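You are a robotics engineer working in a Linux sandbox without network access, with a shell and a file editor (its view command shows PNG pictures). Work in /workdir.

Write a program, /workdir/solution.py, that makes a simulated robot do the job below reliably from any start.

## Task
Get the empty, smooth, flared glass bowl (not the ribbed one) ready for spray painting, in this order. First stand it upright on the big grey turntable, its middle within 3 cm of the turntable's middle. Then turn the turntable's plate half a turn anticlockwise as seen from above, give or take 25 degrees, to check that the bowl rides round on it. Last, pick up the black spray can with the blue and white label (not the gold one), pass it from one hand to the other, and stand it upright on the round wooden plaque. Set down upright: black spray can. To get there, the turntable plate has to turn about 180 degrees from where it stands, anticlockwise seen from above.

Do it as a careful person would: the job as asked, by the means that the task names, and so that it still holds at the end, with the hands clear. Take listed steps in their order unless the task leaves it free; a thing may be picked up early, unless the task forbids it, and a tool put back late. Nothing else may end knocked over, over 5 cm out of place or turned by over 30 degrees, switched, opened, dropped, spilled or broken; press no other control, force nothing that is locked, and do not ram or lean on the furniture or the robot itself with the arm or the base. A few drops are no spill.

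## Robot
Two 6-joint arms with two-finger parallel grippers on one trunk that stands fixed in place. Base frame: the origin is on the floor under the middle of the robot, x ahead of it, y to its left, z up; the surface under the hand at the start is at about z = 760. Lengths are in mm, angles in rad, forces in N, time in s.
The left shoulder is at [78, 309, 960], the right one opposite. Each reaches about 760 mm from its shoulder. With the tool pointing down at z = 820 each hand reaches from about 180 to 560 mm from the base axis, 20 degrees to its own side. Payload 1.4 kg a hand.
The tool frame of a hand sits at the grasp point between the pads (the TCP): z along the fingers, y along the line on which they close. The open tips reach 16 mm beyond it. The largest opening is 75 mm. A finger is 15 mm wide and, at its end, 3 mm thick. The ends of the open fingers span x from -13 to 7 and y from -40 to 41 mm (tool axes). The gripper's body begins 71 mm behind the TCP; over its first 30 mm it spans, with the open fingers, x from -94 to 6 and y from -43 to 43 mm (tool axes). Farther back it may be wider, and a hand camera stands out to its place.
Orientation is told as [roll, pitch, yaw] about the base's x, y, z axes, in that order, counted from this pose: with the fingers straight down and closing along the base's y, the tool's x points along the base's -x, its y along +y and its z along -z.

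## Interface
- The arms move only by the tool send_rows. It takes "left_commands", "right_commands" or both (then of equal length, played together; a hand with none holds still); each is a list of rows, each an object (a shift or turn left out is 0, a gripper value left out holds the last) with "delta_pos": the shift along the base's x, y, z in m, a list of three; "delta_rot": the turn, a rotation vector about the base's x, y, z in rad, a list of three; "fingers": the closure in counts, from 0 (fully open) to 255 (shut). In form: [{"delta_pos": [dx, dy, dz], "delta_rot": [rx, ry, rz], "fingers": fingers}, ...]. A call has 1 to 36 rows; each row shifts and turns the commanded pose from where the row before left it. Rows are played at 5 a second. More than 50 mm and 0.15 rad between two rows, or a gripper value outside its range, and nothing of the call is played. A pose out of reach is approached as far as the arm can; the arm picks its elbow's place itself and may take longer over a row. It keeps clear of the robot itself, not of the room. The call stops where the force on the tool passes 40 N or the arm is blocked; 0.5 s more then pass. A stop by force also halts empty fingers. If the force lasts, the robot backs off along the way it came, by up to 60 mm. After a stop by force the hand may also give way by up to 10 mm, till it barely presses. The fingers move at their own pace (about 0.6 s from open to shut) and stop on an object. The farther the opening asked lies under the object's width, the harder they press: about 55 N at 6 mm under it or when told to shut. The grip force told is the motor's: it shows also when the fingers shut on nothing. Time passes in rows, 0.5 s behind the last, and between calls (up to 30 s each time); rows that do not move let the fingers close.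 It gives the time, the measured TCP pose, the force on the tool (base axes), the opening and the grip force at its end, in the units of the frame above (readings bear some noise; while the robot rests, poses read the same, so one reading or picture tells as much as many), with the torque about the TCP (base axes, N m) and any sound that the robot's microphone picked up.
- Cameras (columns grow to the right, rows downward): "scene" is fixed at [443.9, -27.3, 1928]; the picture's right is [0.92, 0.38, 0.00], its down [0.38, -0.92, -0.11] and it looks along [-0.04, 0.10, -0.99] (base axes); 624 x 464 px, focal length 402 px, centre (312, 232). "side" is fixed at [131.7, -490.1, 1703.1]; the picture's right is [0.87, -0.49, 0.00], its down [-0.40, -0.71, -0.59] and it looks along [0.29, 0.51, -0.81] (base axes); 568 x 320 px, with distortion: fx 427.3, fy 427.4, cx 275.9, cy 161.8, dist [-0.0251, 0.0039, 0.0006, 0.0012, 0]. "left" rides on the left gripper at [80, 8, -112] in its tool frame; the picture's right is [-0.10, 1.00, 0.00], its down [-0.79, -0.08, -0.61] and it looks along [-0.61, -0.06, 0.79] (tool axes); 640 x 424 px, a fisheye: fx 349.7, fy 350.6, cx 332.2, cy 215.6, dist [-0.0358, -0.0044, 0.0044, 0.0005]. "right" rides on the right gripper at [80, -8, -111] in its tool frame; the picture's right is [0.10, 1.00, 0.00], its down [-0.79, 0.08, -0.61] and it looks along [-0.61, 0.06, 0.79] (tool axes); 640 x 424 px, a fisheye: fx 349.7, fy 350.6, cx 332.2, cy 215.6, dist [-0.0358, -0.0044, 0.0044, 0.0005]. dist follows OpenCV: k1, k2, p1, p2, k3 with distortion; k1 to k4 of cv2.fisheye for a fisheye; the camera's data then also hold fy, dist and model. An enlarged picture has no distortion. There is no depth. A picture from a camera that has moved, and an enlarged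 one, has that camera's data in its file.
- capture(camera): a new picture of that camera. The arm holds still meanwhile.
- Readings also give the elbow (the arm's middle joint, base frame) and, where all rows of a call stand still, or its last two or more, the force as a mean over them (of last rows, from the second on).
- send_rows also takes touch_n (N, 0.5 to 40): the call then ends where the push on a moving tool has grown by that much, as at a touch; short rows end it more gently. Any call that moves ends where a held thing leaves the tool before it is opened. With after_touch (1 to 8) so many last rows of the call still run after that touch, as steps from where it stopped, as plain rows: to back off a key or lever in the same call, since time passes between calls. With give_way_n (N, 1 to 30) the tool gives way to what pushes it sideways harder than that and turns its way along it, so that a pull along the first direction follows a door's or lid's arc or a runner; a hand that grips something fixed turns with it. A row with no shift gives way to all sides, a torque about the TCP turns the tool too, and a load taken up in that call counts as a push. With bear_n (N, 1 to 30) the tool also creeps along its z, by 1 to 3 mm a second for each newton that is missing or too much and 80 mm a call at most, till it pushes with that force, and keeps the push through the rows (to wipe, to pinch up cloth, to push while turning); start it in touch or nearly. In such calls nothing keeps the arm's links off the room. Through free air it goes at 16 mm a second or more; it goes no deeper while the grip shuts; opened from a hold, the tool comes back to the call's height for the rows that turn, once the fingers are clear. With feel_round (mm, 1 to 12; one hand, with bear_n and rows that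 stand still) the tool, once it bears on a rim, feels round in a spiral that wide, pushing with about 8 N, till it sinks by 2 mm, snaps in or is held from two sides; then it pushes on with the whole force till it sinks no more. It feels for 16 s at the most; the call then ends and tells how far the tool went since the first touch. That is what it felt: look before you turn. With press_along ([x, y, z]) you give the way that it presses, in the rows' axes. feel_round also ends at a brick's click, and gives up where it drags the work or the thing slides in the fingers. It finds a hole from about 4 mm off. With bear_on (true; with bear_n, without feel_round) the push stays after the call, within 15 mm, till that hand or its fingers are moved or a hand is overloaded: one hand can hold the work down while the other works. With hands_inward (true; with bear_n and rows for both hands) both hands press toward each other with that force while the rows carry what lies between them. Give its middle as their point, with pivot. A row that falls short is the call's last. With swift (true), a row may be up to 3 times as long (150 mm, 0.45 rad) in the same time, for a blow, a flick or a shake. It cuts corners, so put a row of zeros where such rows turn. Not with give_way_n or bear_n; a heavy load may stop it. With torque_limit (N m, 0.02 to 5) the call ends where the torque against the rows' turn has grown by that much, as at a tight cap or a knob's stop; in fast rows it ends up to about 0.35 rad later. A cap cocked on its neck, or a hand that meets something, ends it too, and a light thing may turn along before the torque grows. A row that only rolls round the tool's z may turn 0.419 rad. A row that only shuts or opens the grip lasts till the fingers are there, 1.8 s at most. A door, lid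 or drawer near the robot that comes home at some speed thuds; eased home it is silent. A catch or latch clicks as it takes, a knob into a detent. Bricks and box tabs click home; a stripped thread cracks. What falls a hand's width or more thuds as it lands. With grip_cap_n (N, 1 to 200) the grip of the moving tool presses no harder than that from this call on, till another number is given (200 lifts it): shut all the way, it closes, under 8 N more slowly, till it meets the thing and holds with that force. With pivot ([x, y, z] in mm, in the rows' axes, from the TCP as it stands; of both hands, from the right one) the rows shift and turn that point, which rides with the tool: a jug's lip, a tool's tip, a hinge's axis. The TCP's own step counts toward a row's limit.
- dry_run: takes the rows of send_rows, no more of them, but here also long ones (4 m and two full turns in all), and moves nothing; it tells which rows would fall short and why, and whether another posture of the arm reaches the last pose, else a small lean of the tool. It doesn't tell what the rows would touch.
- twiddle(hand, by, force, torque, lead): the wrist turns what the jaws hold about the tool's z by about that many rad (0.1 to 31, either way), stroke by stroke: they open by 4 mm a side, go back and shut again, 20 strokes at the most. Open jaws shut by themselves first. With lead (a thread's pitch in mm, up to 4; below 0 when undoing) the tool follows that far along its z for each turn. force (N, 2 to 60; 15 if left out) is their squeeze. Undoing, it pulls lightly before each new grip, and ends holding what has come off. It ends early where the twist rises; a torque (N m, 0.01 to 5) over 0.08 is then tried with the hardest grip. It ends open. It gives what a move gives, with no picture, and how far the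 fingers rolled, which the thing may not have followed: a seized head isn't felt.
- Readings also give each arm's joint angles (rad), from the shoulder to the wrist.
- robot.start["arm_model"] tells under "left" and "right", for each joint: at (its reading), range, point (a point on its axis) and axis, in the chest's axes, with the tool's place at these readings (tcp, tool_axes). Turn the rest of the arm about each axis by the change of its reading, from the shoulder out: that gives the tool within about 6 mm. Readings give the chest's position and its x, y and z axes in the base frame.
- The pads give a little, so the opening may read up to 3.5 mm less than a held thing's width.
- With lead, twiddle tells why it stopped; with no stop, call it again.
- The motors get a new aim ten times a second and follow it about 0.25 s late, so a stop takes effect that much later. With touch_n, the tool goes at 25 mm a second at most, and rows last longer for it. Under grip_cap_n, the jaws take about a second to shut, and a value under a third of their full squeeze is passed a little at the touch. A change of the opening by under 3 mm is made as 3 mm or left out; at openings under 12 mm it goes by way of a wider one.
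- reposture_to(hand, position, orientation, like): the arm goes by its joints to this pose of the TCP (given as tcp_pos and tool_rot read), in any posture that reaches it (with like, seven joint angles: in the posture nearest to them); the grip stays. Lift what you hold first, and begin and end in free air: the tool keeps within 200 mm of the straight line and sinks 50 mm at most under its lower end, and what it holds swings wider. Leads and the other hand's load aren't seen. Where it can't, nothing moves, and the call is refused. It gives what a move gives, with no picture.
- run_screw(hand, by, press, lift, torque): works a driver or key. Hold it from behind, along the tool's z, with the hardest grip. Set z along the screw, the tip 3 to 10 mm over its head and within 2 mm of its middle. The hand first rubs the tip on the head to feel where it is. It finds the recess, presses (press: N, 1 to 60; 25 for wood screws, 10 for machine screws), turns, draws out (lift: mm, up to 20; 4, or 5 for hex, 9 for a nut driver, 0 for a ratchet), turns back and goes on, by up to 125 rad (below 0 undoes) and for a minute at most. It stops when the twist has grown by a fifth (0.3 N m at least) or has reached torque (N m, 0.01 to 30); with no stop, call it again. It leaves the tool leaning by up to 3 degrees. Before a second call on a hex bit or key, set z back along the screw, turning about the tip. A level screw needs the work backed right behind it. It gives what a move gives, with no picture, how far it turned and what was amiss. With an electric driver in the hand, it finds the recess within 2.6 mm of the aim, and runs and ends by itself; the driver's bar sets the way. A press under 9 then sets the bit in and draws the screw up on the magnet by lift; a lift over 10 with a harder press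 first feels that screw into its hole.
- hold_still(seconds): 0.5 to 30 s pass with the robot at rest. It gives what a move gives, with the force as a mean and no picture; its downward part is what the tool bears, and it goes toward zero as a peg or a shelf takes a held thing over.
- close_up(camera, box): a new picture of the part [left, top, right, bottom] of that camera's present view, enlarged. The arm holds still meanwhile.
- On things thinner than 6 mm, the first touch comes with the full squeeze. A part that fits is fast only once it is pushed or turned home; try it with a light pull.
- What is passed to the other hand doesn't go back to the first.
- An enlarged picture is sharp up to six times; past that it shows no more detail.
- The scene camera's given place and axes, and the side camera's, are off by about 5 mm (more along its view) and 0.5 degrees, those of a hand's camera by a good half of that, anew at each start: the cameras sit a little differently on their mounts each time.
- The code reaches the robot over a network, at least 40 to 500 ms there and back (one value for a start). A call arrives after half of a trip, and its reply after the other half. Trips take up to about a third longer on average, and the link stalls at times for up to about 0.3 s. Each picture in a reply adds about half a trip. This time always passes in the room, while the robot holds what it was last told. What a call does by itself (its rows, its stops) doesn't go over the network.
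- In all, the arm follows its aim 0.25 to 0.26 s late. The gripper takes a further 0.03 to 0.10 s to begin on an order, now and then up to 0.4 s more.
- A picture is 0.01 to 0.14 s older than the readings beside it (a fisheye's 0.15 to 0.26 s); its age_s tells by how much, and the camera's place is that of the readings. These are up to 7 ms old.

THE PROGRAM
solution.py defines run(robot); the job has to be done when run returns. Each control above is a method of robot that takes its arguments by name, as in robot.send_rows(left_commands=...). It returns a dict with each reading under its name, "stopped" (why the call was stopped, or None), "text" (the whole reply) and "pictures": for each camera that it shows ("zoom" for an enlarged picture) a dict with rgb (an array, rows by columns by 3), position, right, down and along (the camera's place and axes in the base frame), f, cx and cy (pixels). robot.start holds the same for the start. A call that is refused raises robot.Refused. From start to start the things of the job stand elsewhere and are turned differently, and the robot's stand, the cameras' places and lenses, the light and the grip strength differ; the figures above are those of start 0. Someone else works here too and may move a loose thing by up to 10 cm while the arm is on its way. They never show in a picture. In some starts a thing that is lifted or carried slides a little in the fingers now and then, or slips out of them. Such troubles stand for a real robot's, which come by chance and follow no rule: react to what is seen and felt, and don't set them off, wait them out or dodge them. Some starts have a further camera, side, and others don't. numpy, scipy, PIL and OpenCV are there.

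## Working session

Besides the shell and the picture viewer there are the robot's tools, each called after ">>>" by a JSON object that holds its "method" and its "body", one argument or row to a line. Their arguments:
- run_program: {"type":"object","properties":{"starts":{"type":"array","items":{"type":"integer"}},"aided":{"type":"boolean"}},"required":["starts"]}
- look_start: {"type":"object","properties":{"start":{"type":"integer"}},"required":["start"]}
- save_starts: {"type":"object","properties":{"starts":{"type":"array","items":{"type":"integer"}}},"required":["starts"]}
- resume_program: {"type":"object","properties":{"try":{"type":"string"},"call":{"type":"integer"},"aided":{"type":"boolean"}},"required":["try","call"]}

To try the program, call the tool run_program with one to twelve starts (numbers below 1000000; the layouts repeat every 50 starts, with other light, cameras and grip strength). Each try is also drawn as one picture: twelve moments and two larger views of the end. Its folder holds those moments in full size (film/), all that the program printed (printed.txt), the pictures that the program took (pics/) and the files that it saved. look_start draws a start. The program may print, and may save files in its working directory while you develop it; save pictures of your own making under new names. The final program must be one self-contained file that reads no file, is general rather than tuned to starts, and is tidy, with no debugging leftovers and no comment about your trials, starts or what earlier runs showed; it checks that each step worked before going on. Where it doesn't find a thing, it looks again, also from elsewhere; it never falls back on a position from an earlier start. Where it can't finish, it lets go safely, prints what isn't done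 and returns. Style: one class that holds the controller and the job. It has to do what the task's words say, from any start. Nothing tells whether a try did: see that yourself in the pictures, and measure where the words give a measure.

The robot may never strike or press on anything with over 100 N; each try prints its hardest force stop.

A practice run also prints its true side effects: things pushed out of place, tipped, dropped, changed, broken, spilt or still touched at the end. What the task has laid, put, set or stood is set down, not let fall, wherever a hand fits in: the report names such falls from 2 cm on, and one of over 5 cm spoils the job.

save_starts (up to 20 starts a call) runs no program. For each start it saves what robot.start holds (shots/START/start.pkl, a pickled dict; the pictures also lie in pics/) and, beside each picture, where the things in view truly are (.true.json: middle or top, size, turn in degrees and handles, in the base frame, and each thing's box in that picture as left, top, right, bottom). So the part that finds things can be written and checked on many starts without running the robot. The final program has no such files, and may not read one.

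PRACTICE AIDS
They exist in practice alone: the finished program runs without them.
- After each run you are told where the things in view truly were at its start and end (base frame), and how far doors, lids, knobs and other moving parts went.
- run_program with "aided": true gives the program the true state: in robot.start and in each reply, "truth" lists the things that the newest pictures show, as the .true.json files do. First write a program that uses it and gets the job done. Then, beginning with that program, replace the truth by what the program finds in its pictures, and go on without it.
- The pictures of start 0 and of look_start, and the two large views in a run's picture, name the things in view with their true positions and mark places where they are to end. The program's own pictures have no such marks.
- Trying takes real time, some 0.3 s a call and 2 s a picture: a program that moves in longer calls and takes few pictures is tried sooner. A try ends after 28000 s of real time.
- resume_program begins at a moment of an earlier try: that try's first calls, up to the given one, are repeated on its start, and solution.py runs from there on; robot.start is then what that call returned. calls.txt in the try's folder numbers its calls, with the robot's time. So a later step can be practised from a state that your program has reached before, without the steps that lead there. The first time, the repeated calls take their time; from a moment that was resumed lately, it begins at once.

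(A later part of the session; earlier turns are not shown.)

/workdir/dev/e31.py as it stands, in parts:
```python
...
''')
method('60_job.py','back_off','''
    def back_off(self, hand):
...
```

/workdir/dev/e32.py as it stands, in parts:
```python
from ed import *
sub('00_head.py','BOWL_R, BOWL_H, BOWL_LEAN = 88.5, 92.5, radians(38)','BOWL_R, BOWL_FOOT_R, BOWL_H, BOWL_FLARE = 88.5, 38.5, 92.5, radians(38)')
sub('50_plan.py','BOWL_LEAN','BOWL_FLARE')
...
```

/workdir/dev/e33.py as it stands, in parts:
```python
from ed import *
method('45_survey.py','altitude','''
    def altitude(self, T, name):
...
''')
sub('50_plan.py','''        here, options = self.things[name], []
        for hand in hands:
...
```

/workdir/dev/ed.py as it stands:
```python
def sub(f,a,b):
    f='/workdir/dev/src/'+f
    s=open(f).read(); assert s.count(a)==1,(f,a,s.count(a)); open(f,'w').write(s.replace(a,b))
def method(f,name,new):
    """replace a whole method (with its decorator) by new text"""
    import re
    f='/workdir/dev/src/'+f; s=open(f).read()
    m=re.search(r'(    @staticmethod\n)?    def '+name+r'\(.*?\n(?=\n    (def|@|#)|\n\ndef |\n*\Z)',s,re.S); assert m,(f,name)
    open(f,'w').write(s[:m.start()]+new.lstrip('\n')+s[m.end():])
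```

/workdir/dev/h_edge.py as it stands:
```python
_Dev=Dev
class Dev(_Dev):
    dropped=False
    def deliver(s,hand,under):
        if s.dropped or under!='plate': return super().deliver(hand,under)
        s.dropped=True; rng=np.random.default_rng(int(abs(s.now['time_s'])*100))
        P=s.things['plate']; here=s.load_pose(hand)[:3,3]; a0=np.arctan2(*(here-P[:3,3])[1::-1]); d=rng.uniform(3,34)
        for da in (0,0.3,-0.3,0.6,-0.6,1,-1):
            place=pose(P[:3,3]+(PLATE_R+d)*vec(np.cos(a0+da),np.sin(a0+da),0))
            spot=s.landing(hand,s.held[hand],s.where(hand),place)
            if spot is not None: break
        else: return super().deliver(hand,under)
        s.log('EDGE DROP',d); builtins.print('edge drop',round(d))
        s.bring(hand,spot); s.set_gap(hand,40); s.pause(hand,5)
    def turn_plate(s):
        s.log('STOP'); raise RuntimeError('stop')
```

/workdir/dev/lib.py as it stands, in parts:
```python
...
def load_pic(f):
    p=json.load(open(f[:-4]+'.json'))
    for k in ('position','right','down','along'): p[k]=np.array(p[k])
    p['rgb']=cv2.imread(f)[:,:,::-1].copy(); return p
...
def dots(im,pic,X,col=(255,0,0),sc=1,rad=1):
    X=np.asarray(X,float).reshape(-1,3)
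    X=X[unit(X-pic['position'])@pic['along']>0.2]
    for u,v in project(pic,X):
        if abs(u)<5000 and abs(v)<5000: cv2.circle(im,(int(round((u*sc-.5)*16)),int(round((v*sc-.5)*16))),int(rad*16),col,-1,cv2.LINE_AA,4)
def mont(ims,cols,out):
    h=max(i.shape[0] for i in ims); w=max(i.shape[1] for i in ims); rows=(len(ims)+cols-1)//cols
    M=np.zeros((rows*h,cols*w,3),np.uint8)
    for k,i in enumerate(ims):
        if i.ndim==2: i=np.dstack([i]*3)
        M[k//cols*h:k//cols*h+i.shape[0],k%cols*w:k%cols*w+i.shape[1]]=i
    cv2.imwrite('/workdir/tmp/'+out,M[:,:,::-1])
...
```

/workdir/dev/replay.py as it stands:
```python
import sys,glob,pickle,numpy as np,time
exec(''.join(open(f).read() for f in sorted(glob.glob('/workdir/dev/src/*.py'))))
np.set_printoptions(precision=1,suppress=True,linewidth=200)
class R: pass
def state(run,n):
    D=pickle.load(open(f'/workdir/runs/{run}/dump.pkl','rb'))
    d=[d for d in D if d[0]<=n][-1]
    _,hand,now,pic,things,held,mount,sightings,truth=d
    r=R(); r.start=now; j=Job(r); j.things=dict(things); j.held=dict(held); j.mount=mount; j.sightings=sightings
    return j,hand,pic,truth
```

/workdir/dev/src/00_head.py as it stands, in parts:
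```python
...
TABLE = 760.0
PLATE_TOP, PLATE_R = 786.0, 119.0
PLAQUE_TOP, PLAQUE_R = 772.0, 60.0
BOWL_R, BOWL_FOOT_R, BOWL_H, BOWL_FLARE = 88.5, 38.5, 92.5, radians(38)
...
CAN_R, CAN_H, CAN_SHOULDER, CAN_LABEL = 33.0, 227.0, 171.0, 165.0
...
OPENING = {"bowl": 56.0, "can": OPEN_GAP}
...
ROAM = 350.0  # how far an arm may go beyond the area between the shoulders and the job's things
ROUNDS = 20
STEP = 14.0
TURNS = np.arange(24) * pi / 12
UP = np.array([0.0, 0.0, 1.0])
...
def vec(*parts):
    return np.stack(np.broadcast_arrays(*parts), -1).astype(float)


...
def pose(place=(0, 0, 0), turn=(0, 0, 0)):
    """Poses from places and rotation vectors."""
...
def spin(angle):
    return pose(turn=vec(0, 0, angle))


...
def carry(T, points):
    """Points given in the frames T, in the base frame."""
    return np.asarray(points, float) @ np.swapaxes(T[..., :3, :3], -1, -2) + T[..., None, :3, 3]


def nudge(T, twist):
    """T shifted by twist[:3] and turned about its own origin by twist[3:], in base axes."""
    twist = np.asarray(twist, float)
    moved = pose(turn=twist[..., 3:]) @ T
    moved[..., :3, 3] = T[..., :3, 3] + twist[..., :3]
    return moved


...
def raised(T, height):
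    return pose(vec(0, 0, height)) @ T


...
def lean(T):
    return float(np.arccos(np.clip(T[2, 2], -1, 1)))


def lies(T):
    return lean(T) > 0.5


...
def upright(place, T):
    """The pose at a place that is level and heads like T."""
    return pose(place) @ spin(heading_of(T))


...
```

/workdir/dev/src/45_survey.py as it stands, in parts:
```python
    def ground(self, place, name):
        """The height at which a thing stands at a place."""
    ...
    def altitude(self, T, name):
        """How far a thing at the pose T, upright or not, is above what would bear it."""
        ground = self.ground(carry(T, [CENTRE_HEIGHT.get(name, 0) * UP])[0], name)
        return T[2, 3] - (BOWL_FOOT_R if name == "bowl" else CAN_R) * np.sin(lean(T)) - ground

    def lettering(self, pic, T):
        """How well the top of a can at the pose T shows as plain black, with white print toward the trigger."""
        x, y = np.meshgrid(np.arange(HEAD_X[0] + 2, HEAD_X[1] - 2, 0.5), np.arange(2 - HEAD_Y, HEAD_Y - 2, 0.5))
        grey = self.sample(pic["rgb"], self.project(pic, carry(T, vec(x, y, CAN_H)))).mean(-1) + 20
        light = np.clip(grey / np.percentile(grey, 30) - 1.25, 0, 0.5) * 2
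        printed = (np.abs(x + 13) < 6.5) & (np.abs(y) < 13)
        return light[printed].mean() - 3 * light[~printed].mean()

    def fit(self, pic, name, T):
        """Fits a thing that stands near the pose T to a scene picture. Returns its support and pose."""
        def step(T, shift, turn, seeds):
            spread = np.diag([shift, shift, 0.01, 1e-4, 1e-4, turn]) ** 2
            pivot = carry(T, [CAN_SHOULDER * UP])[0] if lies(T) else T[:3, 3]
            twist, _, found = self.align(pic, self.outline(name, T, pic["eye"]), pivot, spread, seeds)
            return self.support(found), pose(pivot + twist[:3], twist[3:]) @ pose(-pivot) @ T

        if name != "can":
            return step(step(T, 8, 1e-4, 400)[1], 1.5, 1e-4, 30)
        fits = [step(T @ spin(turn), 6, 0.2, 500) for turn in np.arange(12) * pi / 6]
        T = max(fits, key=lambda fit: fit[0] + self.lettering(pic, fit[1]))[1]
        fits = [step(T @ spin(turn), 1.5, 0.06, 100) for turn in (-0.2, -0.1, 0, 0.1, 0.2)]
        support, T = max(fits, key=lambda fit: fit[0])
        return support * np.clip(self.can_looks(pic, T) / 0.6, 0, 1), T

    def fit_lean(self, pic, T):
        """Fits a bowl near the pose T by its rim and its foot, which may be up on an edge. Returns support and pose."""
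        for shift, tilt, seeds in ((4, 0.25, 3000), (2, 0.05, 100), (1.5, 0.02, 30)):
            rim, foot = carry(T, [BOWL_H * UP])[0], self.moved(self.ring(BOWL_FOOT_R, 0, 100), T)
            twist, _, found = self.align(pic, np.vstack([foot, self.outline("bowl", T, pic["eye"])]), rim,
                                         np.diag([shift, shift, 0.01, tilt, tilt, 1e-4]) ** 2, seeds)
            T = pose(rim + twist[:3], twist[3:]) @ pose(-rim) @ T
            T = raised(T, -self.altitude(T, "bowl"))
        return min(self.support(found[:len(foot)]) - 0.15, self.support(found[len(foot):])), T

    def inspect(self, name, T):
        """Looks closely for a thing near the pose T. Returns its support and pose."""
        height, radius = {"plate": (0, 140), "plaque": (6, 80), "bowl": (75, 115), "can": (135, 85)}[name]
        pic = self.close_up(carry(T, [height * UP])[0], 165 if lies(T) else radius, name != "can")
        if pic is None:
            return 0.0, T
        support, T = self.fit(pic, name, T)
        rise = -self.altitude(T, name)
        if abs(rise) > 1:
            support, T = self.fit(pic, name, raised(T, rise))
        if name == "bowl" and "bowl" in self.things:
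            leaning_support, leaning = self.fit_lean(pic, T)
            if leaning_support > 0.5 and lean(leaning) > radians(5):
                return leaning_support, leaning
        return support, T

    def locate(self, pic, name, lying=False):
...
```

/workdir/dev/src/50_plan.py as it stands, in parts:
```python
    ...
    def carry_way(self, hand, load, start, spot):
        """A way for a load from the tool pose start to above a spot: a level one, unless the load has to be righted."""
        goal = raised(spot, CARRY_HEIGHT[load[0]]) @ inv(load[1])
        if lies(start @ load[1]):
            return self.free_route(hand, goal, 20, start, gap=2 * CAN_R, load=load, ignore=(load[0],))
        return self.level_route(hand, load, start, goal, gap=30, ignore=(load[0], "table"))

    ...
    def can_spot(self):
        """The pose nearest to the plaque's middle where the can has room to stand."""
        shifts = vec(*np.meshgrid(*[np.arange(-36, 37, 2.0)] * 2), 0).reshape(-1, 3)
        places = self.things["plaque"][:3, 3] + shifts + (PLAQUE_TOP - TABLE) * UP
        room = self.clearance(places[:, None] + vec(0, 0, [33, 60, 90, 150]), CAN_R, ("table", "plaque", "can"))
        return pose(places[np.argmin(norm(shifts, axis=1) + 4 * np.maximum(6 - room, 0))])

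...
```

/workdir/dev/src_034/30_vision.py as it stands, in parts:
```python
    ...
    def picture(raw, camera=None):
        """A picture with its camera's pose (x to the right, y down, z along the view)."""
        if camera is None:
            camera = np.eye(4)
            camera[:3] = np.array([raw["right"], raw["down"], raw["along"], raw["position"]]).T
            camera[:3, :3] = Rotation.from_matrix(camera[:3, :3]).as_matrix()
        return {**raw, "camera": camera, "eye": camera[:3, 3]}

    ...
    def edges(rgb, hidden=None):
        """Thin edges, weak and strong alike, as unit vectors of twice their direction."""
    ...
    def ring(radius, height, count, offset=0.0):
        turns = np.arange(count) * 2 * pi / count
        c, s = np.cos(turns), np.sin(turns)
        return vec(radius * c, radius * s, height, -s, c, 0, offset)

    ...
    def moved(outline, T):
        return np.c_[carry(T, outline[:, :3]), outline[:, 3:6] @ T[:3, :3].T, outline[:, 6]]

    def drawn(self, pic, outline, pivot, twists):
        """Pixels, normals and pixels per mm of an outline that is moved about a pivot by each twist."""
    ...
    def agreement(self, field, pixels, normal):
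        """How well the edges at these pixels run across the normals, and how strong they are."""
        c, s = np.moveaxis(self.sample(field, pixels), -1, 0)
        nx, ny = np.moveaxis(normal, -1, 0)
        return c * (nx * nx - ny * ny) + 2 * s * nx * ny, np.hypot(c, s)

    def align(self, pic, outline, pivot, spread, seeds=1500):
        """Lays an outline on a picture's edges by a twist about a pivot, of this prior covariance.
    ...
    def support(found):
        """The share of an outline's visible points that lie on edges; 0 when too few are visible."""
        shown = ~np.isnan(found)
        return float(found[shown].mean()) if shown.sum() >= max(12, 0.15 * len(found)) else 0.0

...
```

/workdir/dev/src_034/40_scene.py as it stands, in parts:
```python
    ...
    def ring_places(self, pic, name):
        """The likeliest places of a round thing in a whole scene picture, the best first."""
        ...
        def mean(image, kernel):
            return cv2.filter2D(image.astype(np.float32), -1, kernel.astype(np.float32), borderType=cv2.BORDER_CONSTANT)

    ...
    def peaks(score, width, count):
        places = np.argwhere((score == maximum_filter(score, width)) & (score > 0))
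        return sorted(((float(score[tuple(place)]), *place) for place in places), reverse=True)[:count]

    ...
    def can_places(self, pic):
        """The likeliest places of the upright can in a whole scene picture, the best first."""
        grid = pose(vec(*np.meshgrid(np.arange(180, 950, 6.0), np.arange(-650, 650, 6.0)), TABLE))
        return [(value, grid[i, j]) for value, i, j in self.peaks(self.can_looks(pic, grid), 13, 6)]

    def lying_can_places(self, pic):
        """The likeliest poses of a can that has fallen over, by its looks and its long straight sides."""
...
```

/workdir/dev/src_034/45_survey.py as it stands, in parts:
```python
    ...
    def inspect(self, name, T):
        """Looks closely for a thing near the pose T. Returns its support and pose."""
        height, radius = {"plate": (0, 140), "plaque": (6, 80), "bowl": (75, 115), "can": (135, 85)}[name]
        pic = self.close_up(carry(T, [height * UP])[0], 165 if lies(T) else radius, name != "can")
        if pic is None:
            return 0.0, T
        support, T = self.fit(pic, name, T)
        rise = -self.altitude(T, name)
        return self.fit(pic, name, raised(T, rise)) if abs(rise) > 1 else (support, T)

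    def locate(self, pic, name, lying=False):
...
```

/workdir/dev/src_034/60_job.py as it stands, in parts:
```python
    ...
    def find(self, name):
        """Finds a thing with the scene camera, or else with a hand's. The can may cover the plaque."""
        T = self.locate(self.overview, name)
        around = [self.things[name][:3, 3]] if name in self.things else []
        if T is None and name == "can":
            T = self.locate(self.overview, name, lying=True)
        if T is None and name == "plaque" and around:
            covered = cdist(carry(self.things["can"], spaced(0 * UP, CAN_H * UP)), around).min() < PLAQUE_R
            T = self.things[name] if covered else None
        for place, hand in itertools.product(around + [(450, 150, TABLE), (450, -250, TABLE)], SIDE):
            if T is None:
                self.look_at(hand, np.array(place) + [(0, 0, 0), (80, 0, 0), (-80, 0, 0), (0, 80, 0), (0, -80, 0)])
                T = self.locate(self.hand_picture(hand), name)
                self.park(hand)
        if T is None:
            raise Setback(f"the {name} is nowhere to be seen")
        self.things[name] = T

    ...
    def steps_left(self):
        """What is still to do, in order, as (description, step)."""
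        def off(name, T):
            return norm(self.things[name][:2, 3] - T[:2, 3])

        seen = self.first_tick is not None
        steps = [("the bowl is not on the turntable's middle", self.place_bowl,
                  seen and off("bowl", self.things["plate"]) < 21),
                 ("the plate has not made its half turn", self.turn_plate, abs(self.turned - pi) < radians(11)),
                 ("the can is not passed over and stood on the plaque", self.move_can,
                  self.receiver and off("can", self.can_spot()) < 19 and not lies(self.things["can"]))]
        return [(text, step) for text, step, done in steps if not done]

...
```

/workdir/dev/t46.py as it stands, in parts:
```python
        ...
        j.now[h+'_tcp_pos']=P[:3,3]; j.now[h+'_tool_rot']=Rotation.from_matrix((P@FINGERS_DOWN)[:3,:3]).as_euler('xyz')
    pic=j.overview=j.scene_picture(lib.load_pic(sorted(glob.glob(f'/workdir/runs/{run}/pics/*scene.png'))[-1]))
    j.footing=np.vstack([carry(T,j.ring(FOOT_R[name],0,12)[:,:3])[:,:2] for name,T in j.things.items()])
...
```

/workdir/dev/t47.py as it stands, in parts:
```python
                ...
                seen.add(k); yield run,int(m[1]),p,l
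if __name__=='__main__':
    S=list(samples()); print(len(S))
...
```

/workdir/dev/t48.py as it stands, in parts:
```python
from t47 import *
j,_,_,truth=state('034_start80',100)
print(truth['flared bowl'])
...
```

View /workdir/tmp/lying.png

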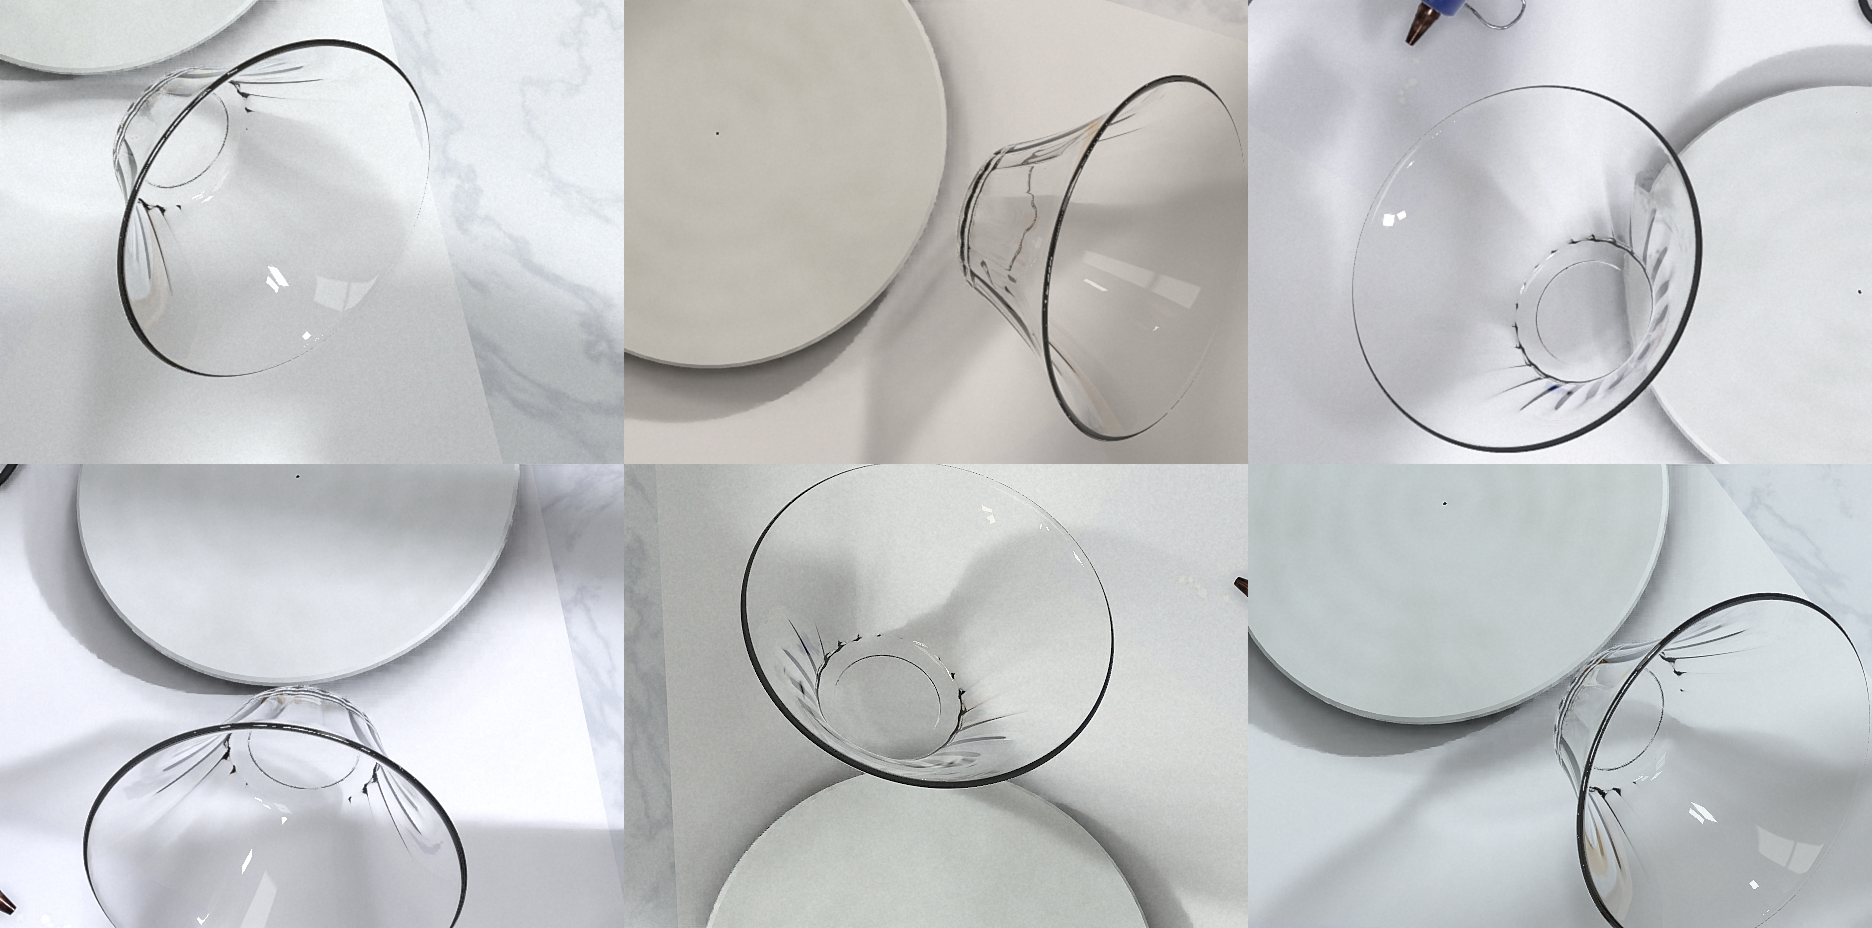

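```bash
cd /workdir/dev; cat > t50.py <<'E'
import sys,re,os,time
from replay import *
import lib
CASES={'035_start150':('073',(644,3,815),(711,-53)),'035_start151':('075',(674,3,815),(700,-68)),'035_start152':('082',(589,-3,825),(590,-10)),'035_start153':('068',(604,-47,815),(601,-97)),'035_start154':('076',(457,-418,817),(464,-414)),'035_start156':('127',(655,2,815),(680,-33)),'034_start80':('083',(482,-32,814),(485,-40))}
CASES['035_start156']=('123',)+CASES['035_start156'][1:]
def shape(j,T,n=40):
    return j.moved(np.vstack([j.ring(BOWL_R,BOWL_H,n),j.ring(BOWL_FOOT_R,0,n//2)]),T)
def places(j,pic,blur=1.5):
    x,y,_=j.things['bowl'][:3,3]
    shifts=np.zeros((61,61,6)); shifts[...,:2]=vec(*np.meshgrid(*[np.arange(-150,151,5.0)]*2))
    postures=[pose((x,y,TABLE+BOWL_FOOT_R*np.sin(t)))@spin(turn)@pose(turn=(0,t,0)) for t in radians([10,20,28,60]) for turn in TURNS]
    field=2.5*blur*cv2.GaussianBlur(pic['edges'],(0,0),blur); scores=[]
    for T in postures:
        px,nm,_=j.drawn(pic,shape(j,T),T[:3,3],shifts.reshape(-1,6))
        scores.append(j.agreement(field,px,nm)[0].mean(-1).reshape(61,61))
    best=np.argmax(scores,0)
    return [(v,nudge(postures[best[i,k]],shifts[i,k])) for v,i,k in j.peaks(np.max(scores,0),5,4)]
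if __name__=='__main__':
  for run,(k,c,last) in CASES.items():
    j,_,_,_=state(run,20); j.things['bowl']=pose((*last,760))
    f=f'/workdir/runs/{run}/pics/{k}_scene.png'
    if not os.path.exists(f): print(sorted(glob.glob(f'/workdir/runs/{run}/pics/*scene.png'))); continue
    q=lib.load_pic(f); pic=j.picture(q); pic['hidden']=np.zeros(q['rgb'].shape[:2],bool); pic['edges']=j.edges(q['rgb'])
    t=time.time(); P=places(j,pic,float(sys.argv[1])); print(run,f'{time.time()-t:.1f}s')
    for v,T in P: print(f'   {v:.2f}',carry(T,[47*UP])[0]-c,f'tilt {np.degrees(lean(T)):.0f} dir {np.degrees(np.arctan2(T[1,2],T[0,2])):.0f}')
E
python3 t50.py 1.5; grep -n "bowl" /workdir/runs/035_start15[0136]/log.txt | grep -c INSPECT
```

```text
035_start150 3.6s
   0.60 [-42.4  38.4   4.6] tilt 28 dir -45
   0.56 [ 3.2 -2.2  1.8] tilt 60 dir 135
   0.51 [ -8.4 -10.7   1.8] tilt 60 dir 120
   0.40 [  92.4 -221.2    1.8] tilt 60 dir -60
035_start151 3.5s
   0.61 [ 6.  -5.3  1.8] tilt 60 dir 90
   0.33 [-33.   48.1   4.6] tilt 28 dir 60
   0.30 [-128.3 -185.5    1.8] tilt 60 dir 165
   0.30 [  -4.4 -175.8    1.8] tilt 60 dir 120
035_start152 3.6s
   0.82 [ 0.3 14.3 -5.4] tilt 28 dir 105
   0.56 [14.7 37.3 -5.4] tilt 28 dir -165
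   0.46 [ 5.  58.9 -5.4] tilt 28 dir -120
   0.45 [-3.2 62.5 -7.7] tilt 20 dir -105
035_start153 3.5s
   0.64 [2.5 4.3 1.8] tilt 60 dir 75
   0.56 [26.4 64.4  4.6] tilt 28 dir -135
   0.44 [17.   5.7  1.8] tilt 60 dir 90
   0.40 [ 7.7 46.3  4.6] tilt 28 dir 75
035_start154 3.8s
   0.96 [3.4 0.4 0.3] tilt 20 dir 45
   0.51 [36.5  8.2  0.3] tilt 20 dir 165
   0.47 [36.3  9.  -0.2] tilt 60 dir 180
   0.45 [-2.5 24.8  0.3] tilt 20 dir -15
035_start156 3.8s
   0.60 [-29.   70.9   4.6] tilt 28 dir -60
   0.54 [-5.5 14.3  1.8] tilt 60 dir 105
   0.49 [ 4.6 15.3  1.8] tilt 60 dir 120
   0.39 [ 105.4 -185.2    1.8] tilt 60 dir -60
['/workdir/runs/034_start80/pics/000_scene.png', '/workdir/runs/034_start80/pics/007_scene.png', '/workdir/runs/034_start80/pics/066_scene.png', '/workdir/runs/034_start80/pics/082_scene.png', '/workdir/runs/034_start80/pics/097_scene.png', '/workdir/runs/034_start80/pics/111_scene.png', '/workdir/runs/034_start80/pics/125_scene.png']
131
```

```bash
cd /workdir/dev; cat > t51.py <<'E'
from t50 import *
Z={'035_start150':'078','035_start151':'079','035_start152':'086','035_start153':'072','035_start154':'080','035_start156':'127','034_start80':'087'}
CASES['034_start80']=('082',)+CASES['034_start80'][1:]
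def load(j,f):
    q=lib.load_pic(f); pic=j.picture(q); pic['hidden']=np.zeros(q['rgb'].shape[:2],bool); pic['edges']=j.edges(q['rgb']); return pic
def fit(j,pic,T):
    for shift,tilt,seeds in ((5,0.12,1500),(2,0.04,100),(1.5,0.02,30)):
        rim=carry(T,[BOWL_H*UP])[0]
        outline=np.vstack([j.outline('bowl',T,pic['eye']),j.moved(j.ring(BOWL_FOOT_R,0,100),T)])
        twist,_,found=j.align(pic,outline,rim,np.diag([shift,shift,0.01,tilt,tilt,tilt])**2,seeds)
        T=pose(rim+twist[:3],twist[3:])@pose(-rim)@T
        T=raised(T,-j.altitude(T,'bowl'))
    return j.support(found[:200]),j.support(found[200:]),j.support(found),T,found
ims=[]
for run,(k,c,last) in CASES.items():
    j,_,_,_=state(run,20); j.things['bowl']=pose((*last,760))
    pic=load(j,f'/workdir/runs/{run}/pics/{k}_scene.png'); z=load(j,f'/workdir/runs/{run}/pics/{Z[run]}_zoom.png')
    print(run); im=z['rgb'].copy()
    for i,(v,T) in enumerate(places(j,pic)):
        a,b,t,T,found=fit(j,z,T)
        print(f'   {v:.2f} rim {a:.2f} foot {b:.2f} all {t:.2f}',carry(T,[47*UP])[0]-c,f'tilt {np.degrees(lean(T)):.1f} dir {np.degrees(np.arctan2(T[1,2],T[0,2])):.0f}')
        if i<2: lib.dots(im,z,shape(j,T,100)[:,:3],[(255,0,0),(0,160,0)][i],rad=1.3)
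    ims.append(im)
lib.mont(ims[:6],3,'lying.png')
E
python3 t51.py
```

```text
035_start150
   0.60 rim 0.70 foot 0.07 all 0.49 [-40.2  40.6   5. ] tilt 30.1 dir -49
   0.56 rim 0.71 foot 0.43 all 0.62 [-2.7 -5.1  2.2] tilt 59.1 dir 129
   0.51 rim 0.72 foot 0.47 all 0.64 [-2.7 -5.2  2.2] tilt 59.1 dir 129
   0.40 rim 0.00 foot 0.00 all 0.00 [  92.4 -221.2   27.8] tilt 60.0 dir -60
035_start151
   0.61 rim 0.76 foot 0.43 all 0.65 [ 8.8 -3.4  2.1] tilt 59.2 dir 95
   0.33 rim 0.31 foot 0.43 all 0.37 [-31.4  45.8   5.2] tilt 31.6 dir 57
   0.30 rim 0.00 foot 0.00 all 0.00 [-128.3 -185.5    1.8] tilt 60.0 dir 165
   0.30 rim 0.38 foot 0.06 all 0.25 [   2.2 -171.1   29. ] tilt 56.5 dir 115
035_start152
   0.82 rim 0.73 foot 0.68 all 0.72 [-1.4 13.5 -5.6] tilt 27.1 dir 99
   0.56 rim 0.75 foot 0.05 all 0.52 [22.  37.4 -4.3] tilt 41.7 dir -165
   0.46 rim 0.52 foot 0.18 all 0.41 [23.3 47.9 -4.4] tilt 44.0 dir -152
   0.45 rim 0.30 foot 0.21 all 0.27 [ 8.7 59.1 -5.4] tilt 28.1 dir -126
035_start153
   0.64 rim 0.96 foot 0.45 all 0.73 [5.4 7.3 2.3] tilt 58.7 dir 79
   0.56 rim 0.87 foot 0.00 all 0.81 [24.7 63.   5.3] tilt 32.0 dir -139
   0.44 rim 0.96 foot 0.45 all 0.73 [5.4 7.3 2.3] tilt 58.7 dir 79
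   0.40 rim 0.68 foot 0.22 all 0.47 [11.  23.   4.8] tilt 49.5 dir 85
035_start154
   0.96 rim 0.82 foot 0.50 all 0.71 [2.2 1.  0.6] tilt 20.7 dir 41
   0.51 rim 0.45 foot 0.12 all 0.32 [35.7 11.6 -0.5] tilt 17.8 dir 172
   0.47 rim 0.48 foot 0.17 all 0.37 [43.6 11.2  2.4] tilt 51.4 dir -177
   0.45 rim 0.82 foot 0.47 all 0.70 [2.1 1.  0.6] tilt 20.7 dir 41
035_start156
   0.60 rim 0.73 foot 0.08 all 0.54 [-27.7  68.5   5.4] tilt 33.3 dir -54
   0.54 rim 0.77 foot 0.44 all 0.64 [-2.6 15.1  2.3] tilt 58.7 dir 112
   0.49 rim 0.77 foot 0.44 all 0.64 [-2.6 15.   2.3] tilt 58.7 dir 112
   0.39 rim 0.00 foot 0.05 all 0.05 [ 107.1 -184.3   28.7] tilt 57.5 dir -57
034_start80
   1.20 rim 0.80 foot 0.98 all 0.86 [ -3.9 -10.4   0.1] tilt 12.3 dir 27
   0.84 rim 0.79 foot 1.00 all 0.86 [ -3.9 -10.4   0.1] tilt 12.3 dir 27
   0.66 rim 0.77 foot 0.22 all 0.59 [  8.2 -14.1   0.5] tilt 13.1 dir 124
   0.60 rim 0.36 foot 0.30 all 0.34 [32.4  4.7  5.6] tilt 28.1 dir -166
```

View /workdir/tmp/lying.png

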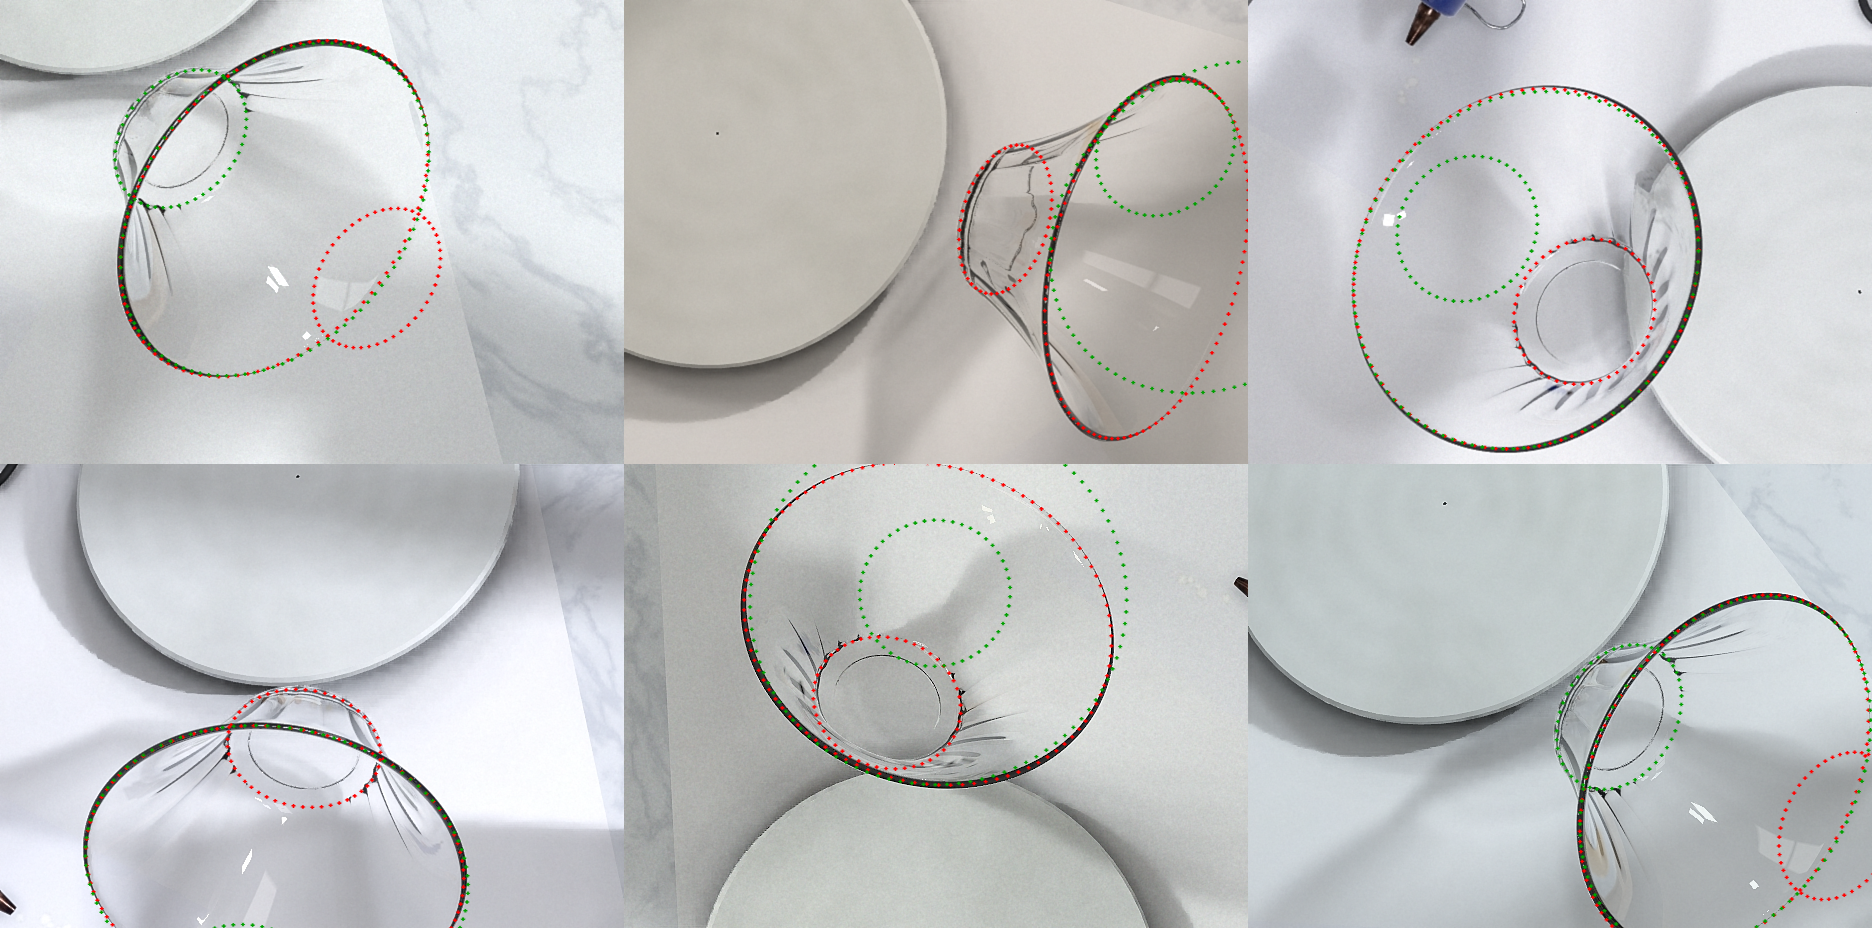

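```bash
cd /workdir/dev; cat > e34.py <<'E'
from ed import *
import re
s=open('src/45_survey.py').read()
a=s.index('    def fit_lean('); b=s.index('    def inspect(')
s=s[:a]+s[b:]
s=s.replace('''        if abs(rise) > 1:
            support, T = self.fit(pic, name, raised(T, rise))
        if name == "bowl" and "bowl" in self.things:
            leaning_support, leaning = self.fit_lean(pic, T)
            if leaning_support > 0.5 and lean(leaning) > radians(5):
                return leaning_support, leaning
        return support, T
''','''        return self.fit(pic, name, raised(T, rise)) if abs(rise) > 1 else (support, T)
''')
open('src/45_survey.py','w').write(s)
sub('45_survey.py','''    def fit(self, pic, name, T):
''','''    def fit_tipped_bowl(self, pic, T):
        """Fits a bowl that leans or lies near the pose T by its rim and its foot. Returns its support and pose."""
        for shift, turn, seeds in ((5, 0.12, 1500), (2, 0.04, 100), (1.5, 0.02, 30)):
            rim, foot = carry(T, [BOWL_H * UP])[0], self.moved(self.ring(BOWL_FOOT_R, 0, 100), T)
            twist, _, found = self.align(pic, np.vstack([foot, self.outline("bowl", T, pic["eye"])]), rim,
                                         np.diag([shift, shift, 0.01, turn, turn, turn]) ** 2, seeds)
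            T = pose(rim + twist[:3], twist[3:]) @ pose(-rim) @ T
            T = raised(T, -self.altitude(T, "bowl"))
        return 0.45 * self.support(found[:len(foot)]) + 0.55 * self.support(found[len(foot):]), T

    def fit(self, pic, name, T):
''')
sub('45_survey.py','''        if name != "can":
            return step(''','''        if name == "bowl" and tipped(T):
            return self.fit_tipped_bowl(pic, T)
        if name != "can":
            return step(''')
method('45_survey.py','locate','''
    def locate(self, pic, name, standing=True):
        """Finds a thing from a whole picture on. Returns its pose, or None. Only the can may have gone far."""
        last = self.things.get(name)
        if last is not None and standing and "tool" not in pic:
            support, T = self.inspect(name, upright((*last[:2, 3], self.ground(last[:3, 3], name)), last))
            if support > 0.5:
                return T
        if name == "can":
            places = self.can_places(pic) if standing else self.lying_can_places(pic)
        else:
            places = self.ring_places(pic, name) if standing else self.tipped_bowl_places(pic)
            places = [(score, T) for score, T in places if last is None or norm(T[:2, 3] - last[:2, 3]) < STRAY]
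        best, found = 0.2, None
        for score, T in places:
            if best < min(score, 1) - 0.15 or found is None:
                support, T = self.fit(pic, name, T) if "tool" in pic else self.inspect(name, T)
                if support > 0.5 and support * min(score, 1) > best:
                    best, found = support * min(score, 1), T
        return found
''')
open('src/40_scene.py','a').write('''
    def tipped_bowl_places(self, pic):
        """The likeliest poses of a bowl that leans or lies on its side near where it was."""
        place = vec(*self.things["bowl"][:2, 3], TABLE)
        shifts = vec(*np.meshgrid(*[np.arange(-150, 151, 5.0)] * 2), 0, 0, 0, 0)
        postures = [pose(place + BOWL_FOOT_R * np.sin(tilt) * UP) @ spin(turn) @ pose(turn=(0, tilt, 0))
                    for tilt in radians([10, 20, 28, 60]) for turn in TURNS]
        rings = np.vstack([self.ring(BOWL_R, BOWL_H, 40), self.ring(BOWL_FOOT_R, 0, 20)])
        field, scores = 4 * cv2.GaussianBlur(pic["edges"], (0, 0), 1.5), []
        for posture in postures:
            pixels, normal, _ = self.drawn(pic, self.moved(rings, posture), place, shifts.reshape(-1, 6))
            scores.append(self.agreement(field, pixels, normal)[0].mean(-1).reshape(shifts.shape[:2]))
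        peaks, best = self.peaks(np.max(scores, 0), 5, 4), np.argmax(scores, 0)
        return [(value, nudge(postures[best[i, j]], shifts[i, j])) for value, i, j in peaks]
''')
sub('00_head.py','''def lies(T):''','''def tipped(T):
    return lean(T) > 0.08


def lies(T):''')
sub('00_head.py','''ROUNDS = 20''','''STRAY = 200.0  # how far from its last place a thing that does not roll is looked for
ROUNDS = 20''')
sub('60_job.py','''        if T is None and name == "can":
            T = self.locate(self.overview, name, lying=True)
''','''        if T is None and name == "can":
            T = self.locate(self.overview, name, standing=False)
        if name == "bowl" and around and (T is None or self.at_an_edge(T)):
            fallen = self.locate(self.overview, name, standing=False)
            T = fallen if fallen is not None and tipped(fallen) else T
''')
sub('45_survey.py','''    def lettering(''','''    def at_an_edge(self, T):
        """Whether a bowl seen at the pose T may have its foot on the edge of the plate or the plaque."""
        return any(abs(norm(T[:2, 3] - self.things[under][:2, 3]) - radius) < 70
                   for under, radius in (("plate", PLATE_R), ("plaque", PLAQUE_R)))

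    def lettering(''')
sub('50_plan.py','gap=2 * CAN_R, load=load, ignore=(load[0],))','gap=OPENING[load[0]], load=load, ignore=(load[0],))')
sub('60_job.py','''        def off(name, T):
            return norm(self.things[name][:2, 3] - T[:2, 3])
''','''        def stands(name, T, within):
            return norm(self.things[name][:2, 3] - T[:2, 3]) < within and not tipped(self.things[name])
''')
sub('60_job.py','''seen and off("bowl", self.things["plate"]) < 21),''','''seen and stands("bowl", self.things["plate"], 21)),''')
sub('60_job.py','''self.receiver and off("can", self.can_spot()) < 19 and not lies(self.things["can"]))]''','''self.receiver and stands("can", self.can_spot(), 19))]''')
E
python3 e34.py; python3 build.py hook.py h_edge.py; awk 'length>120{print FILENAME": "FNR}' src/*.py
```

```text
1686 lines
```

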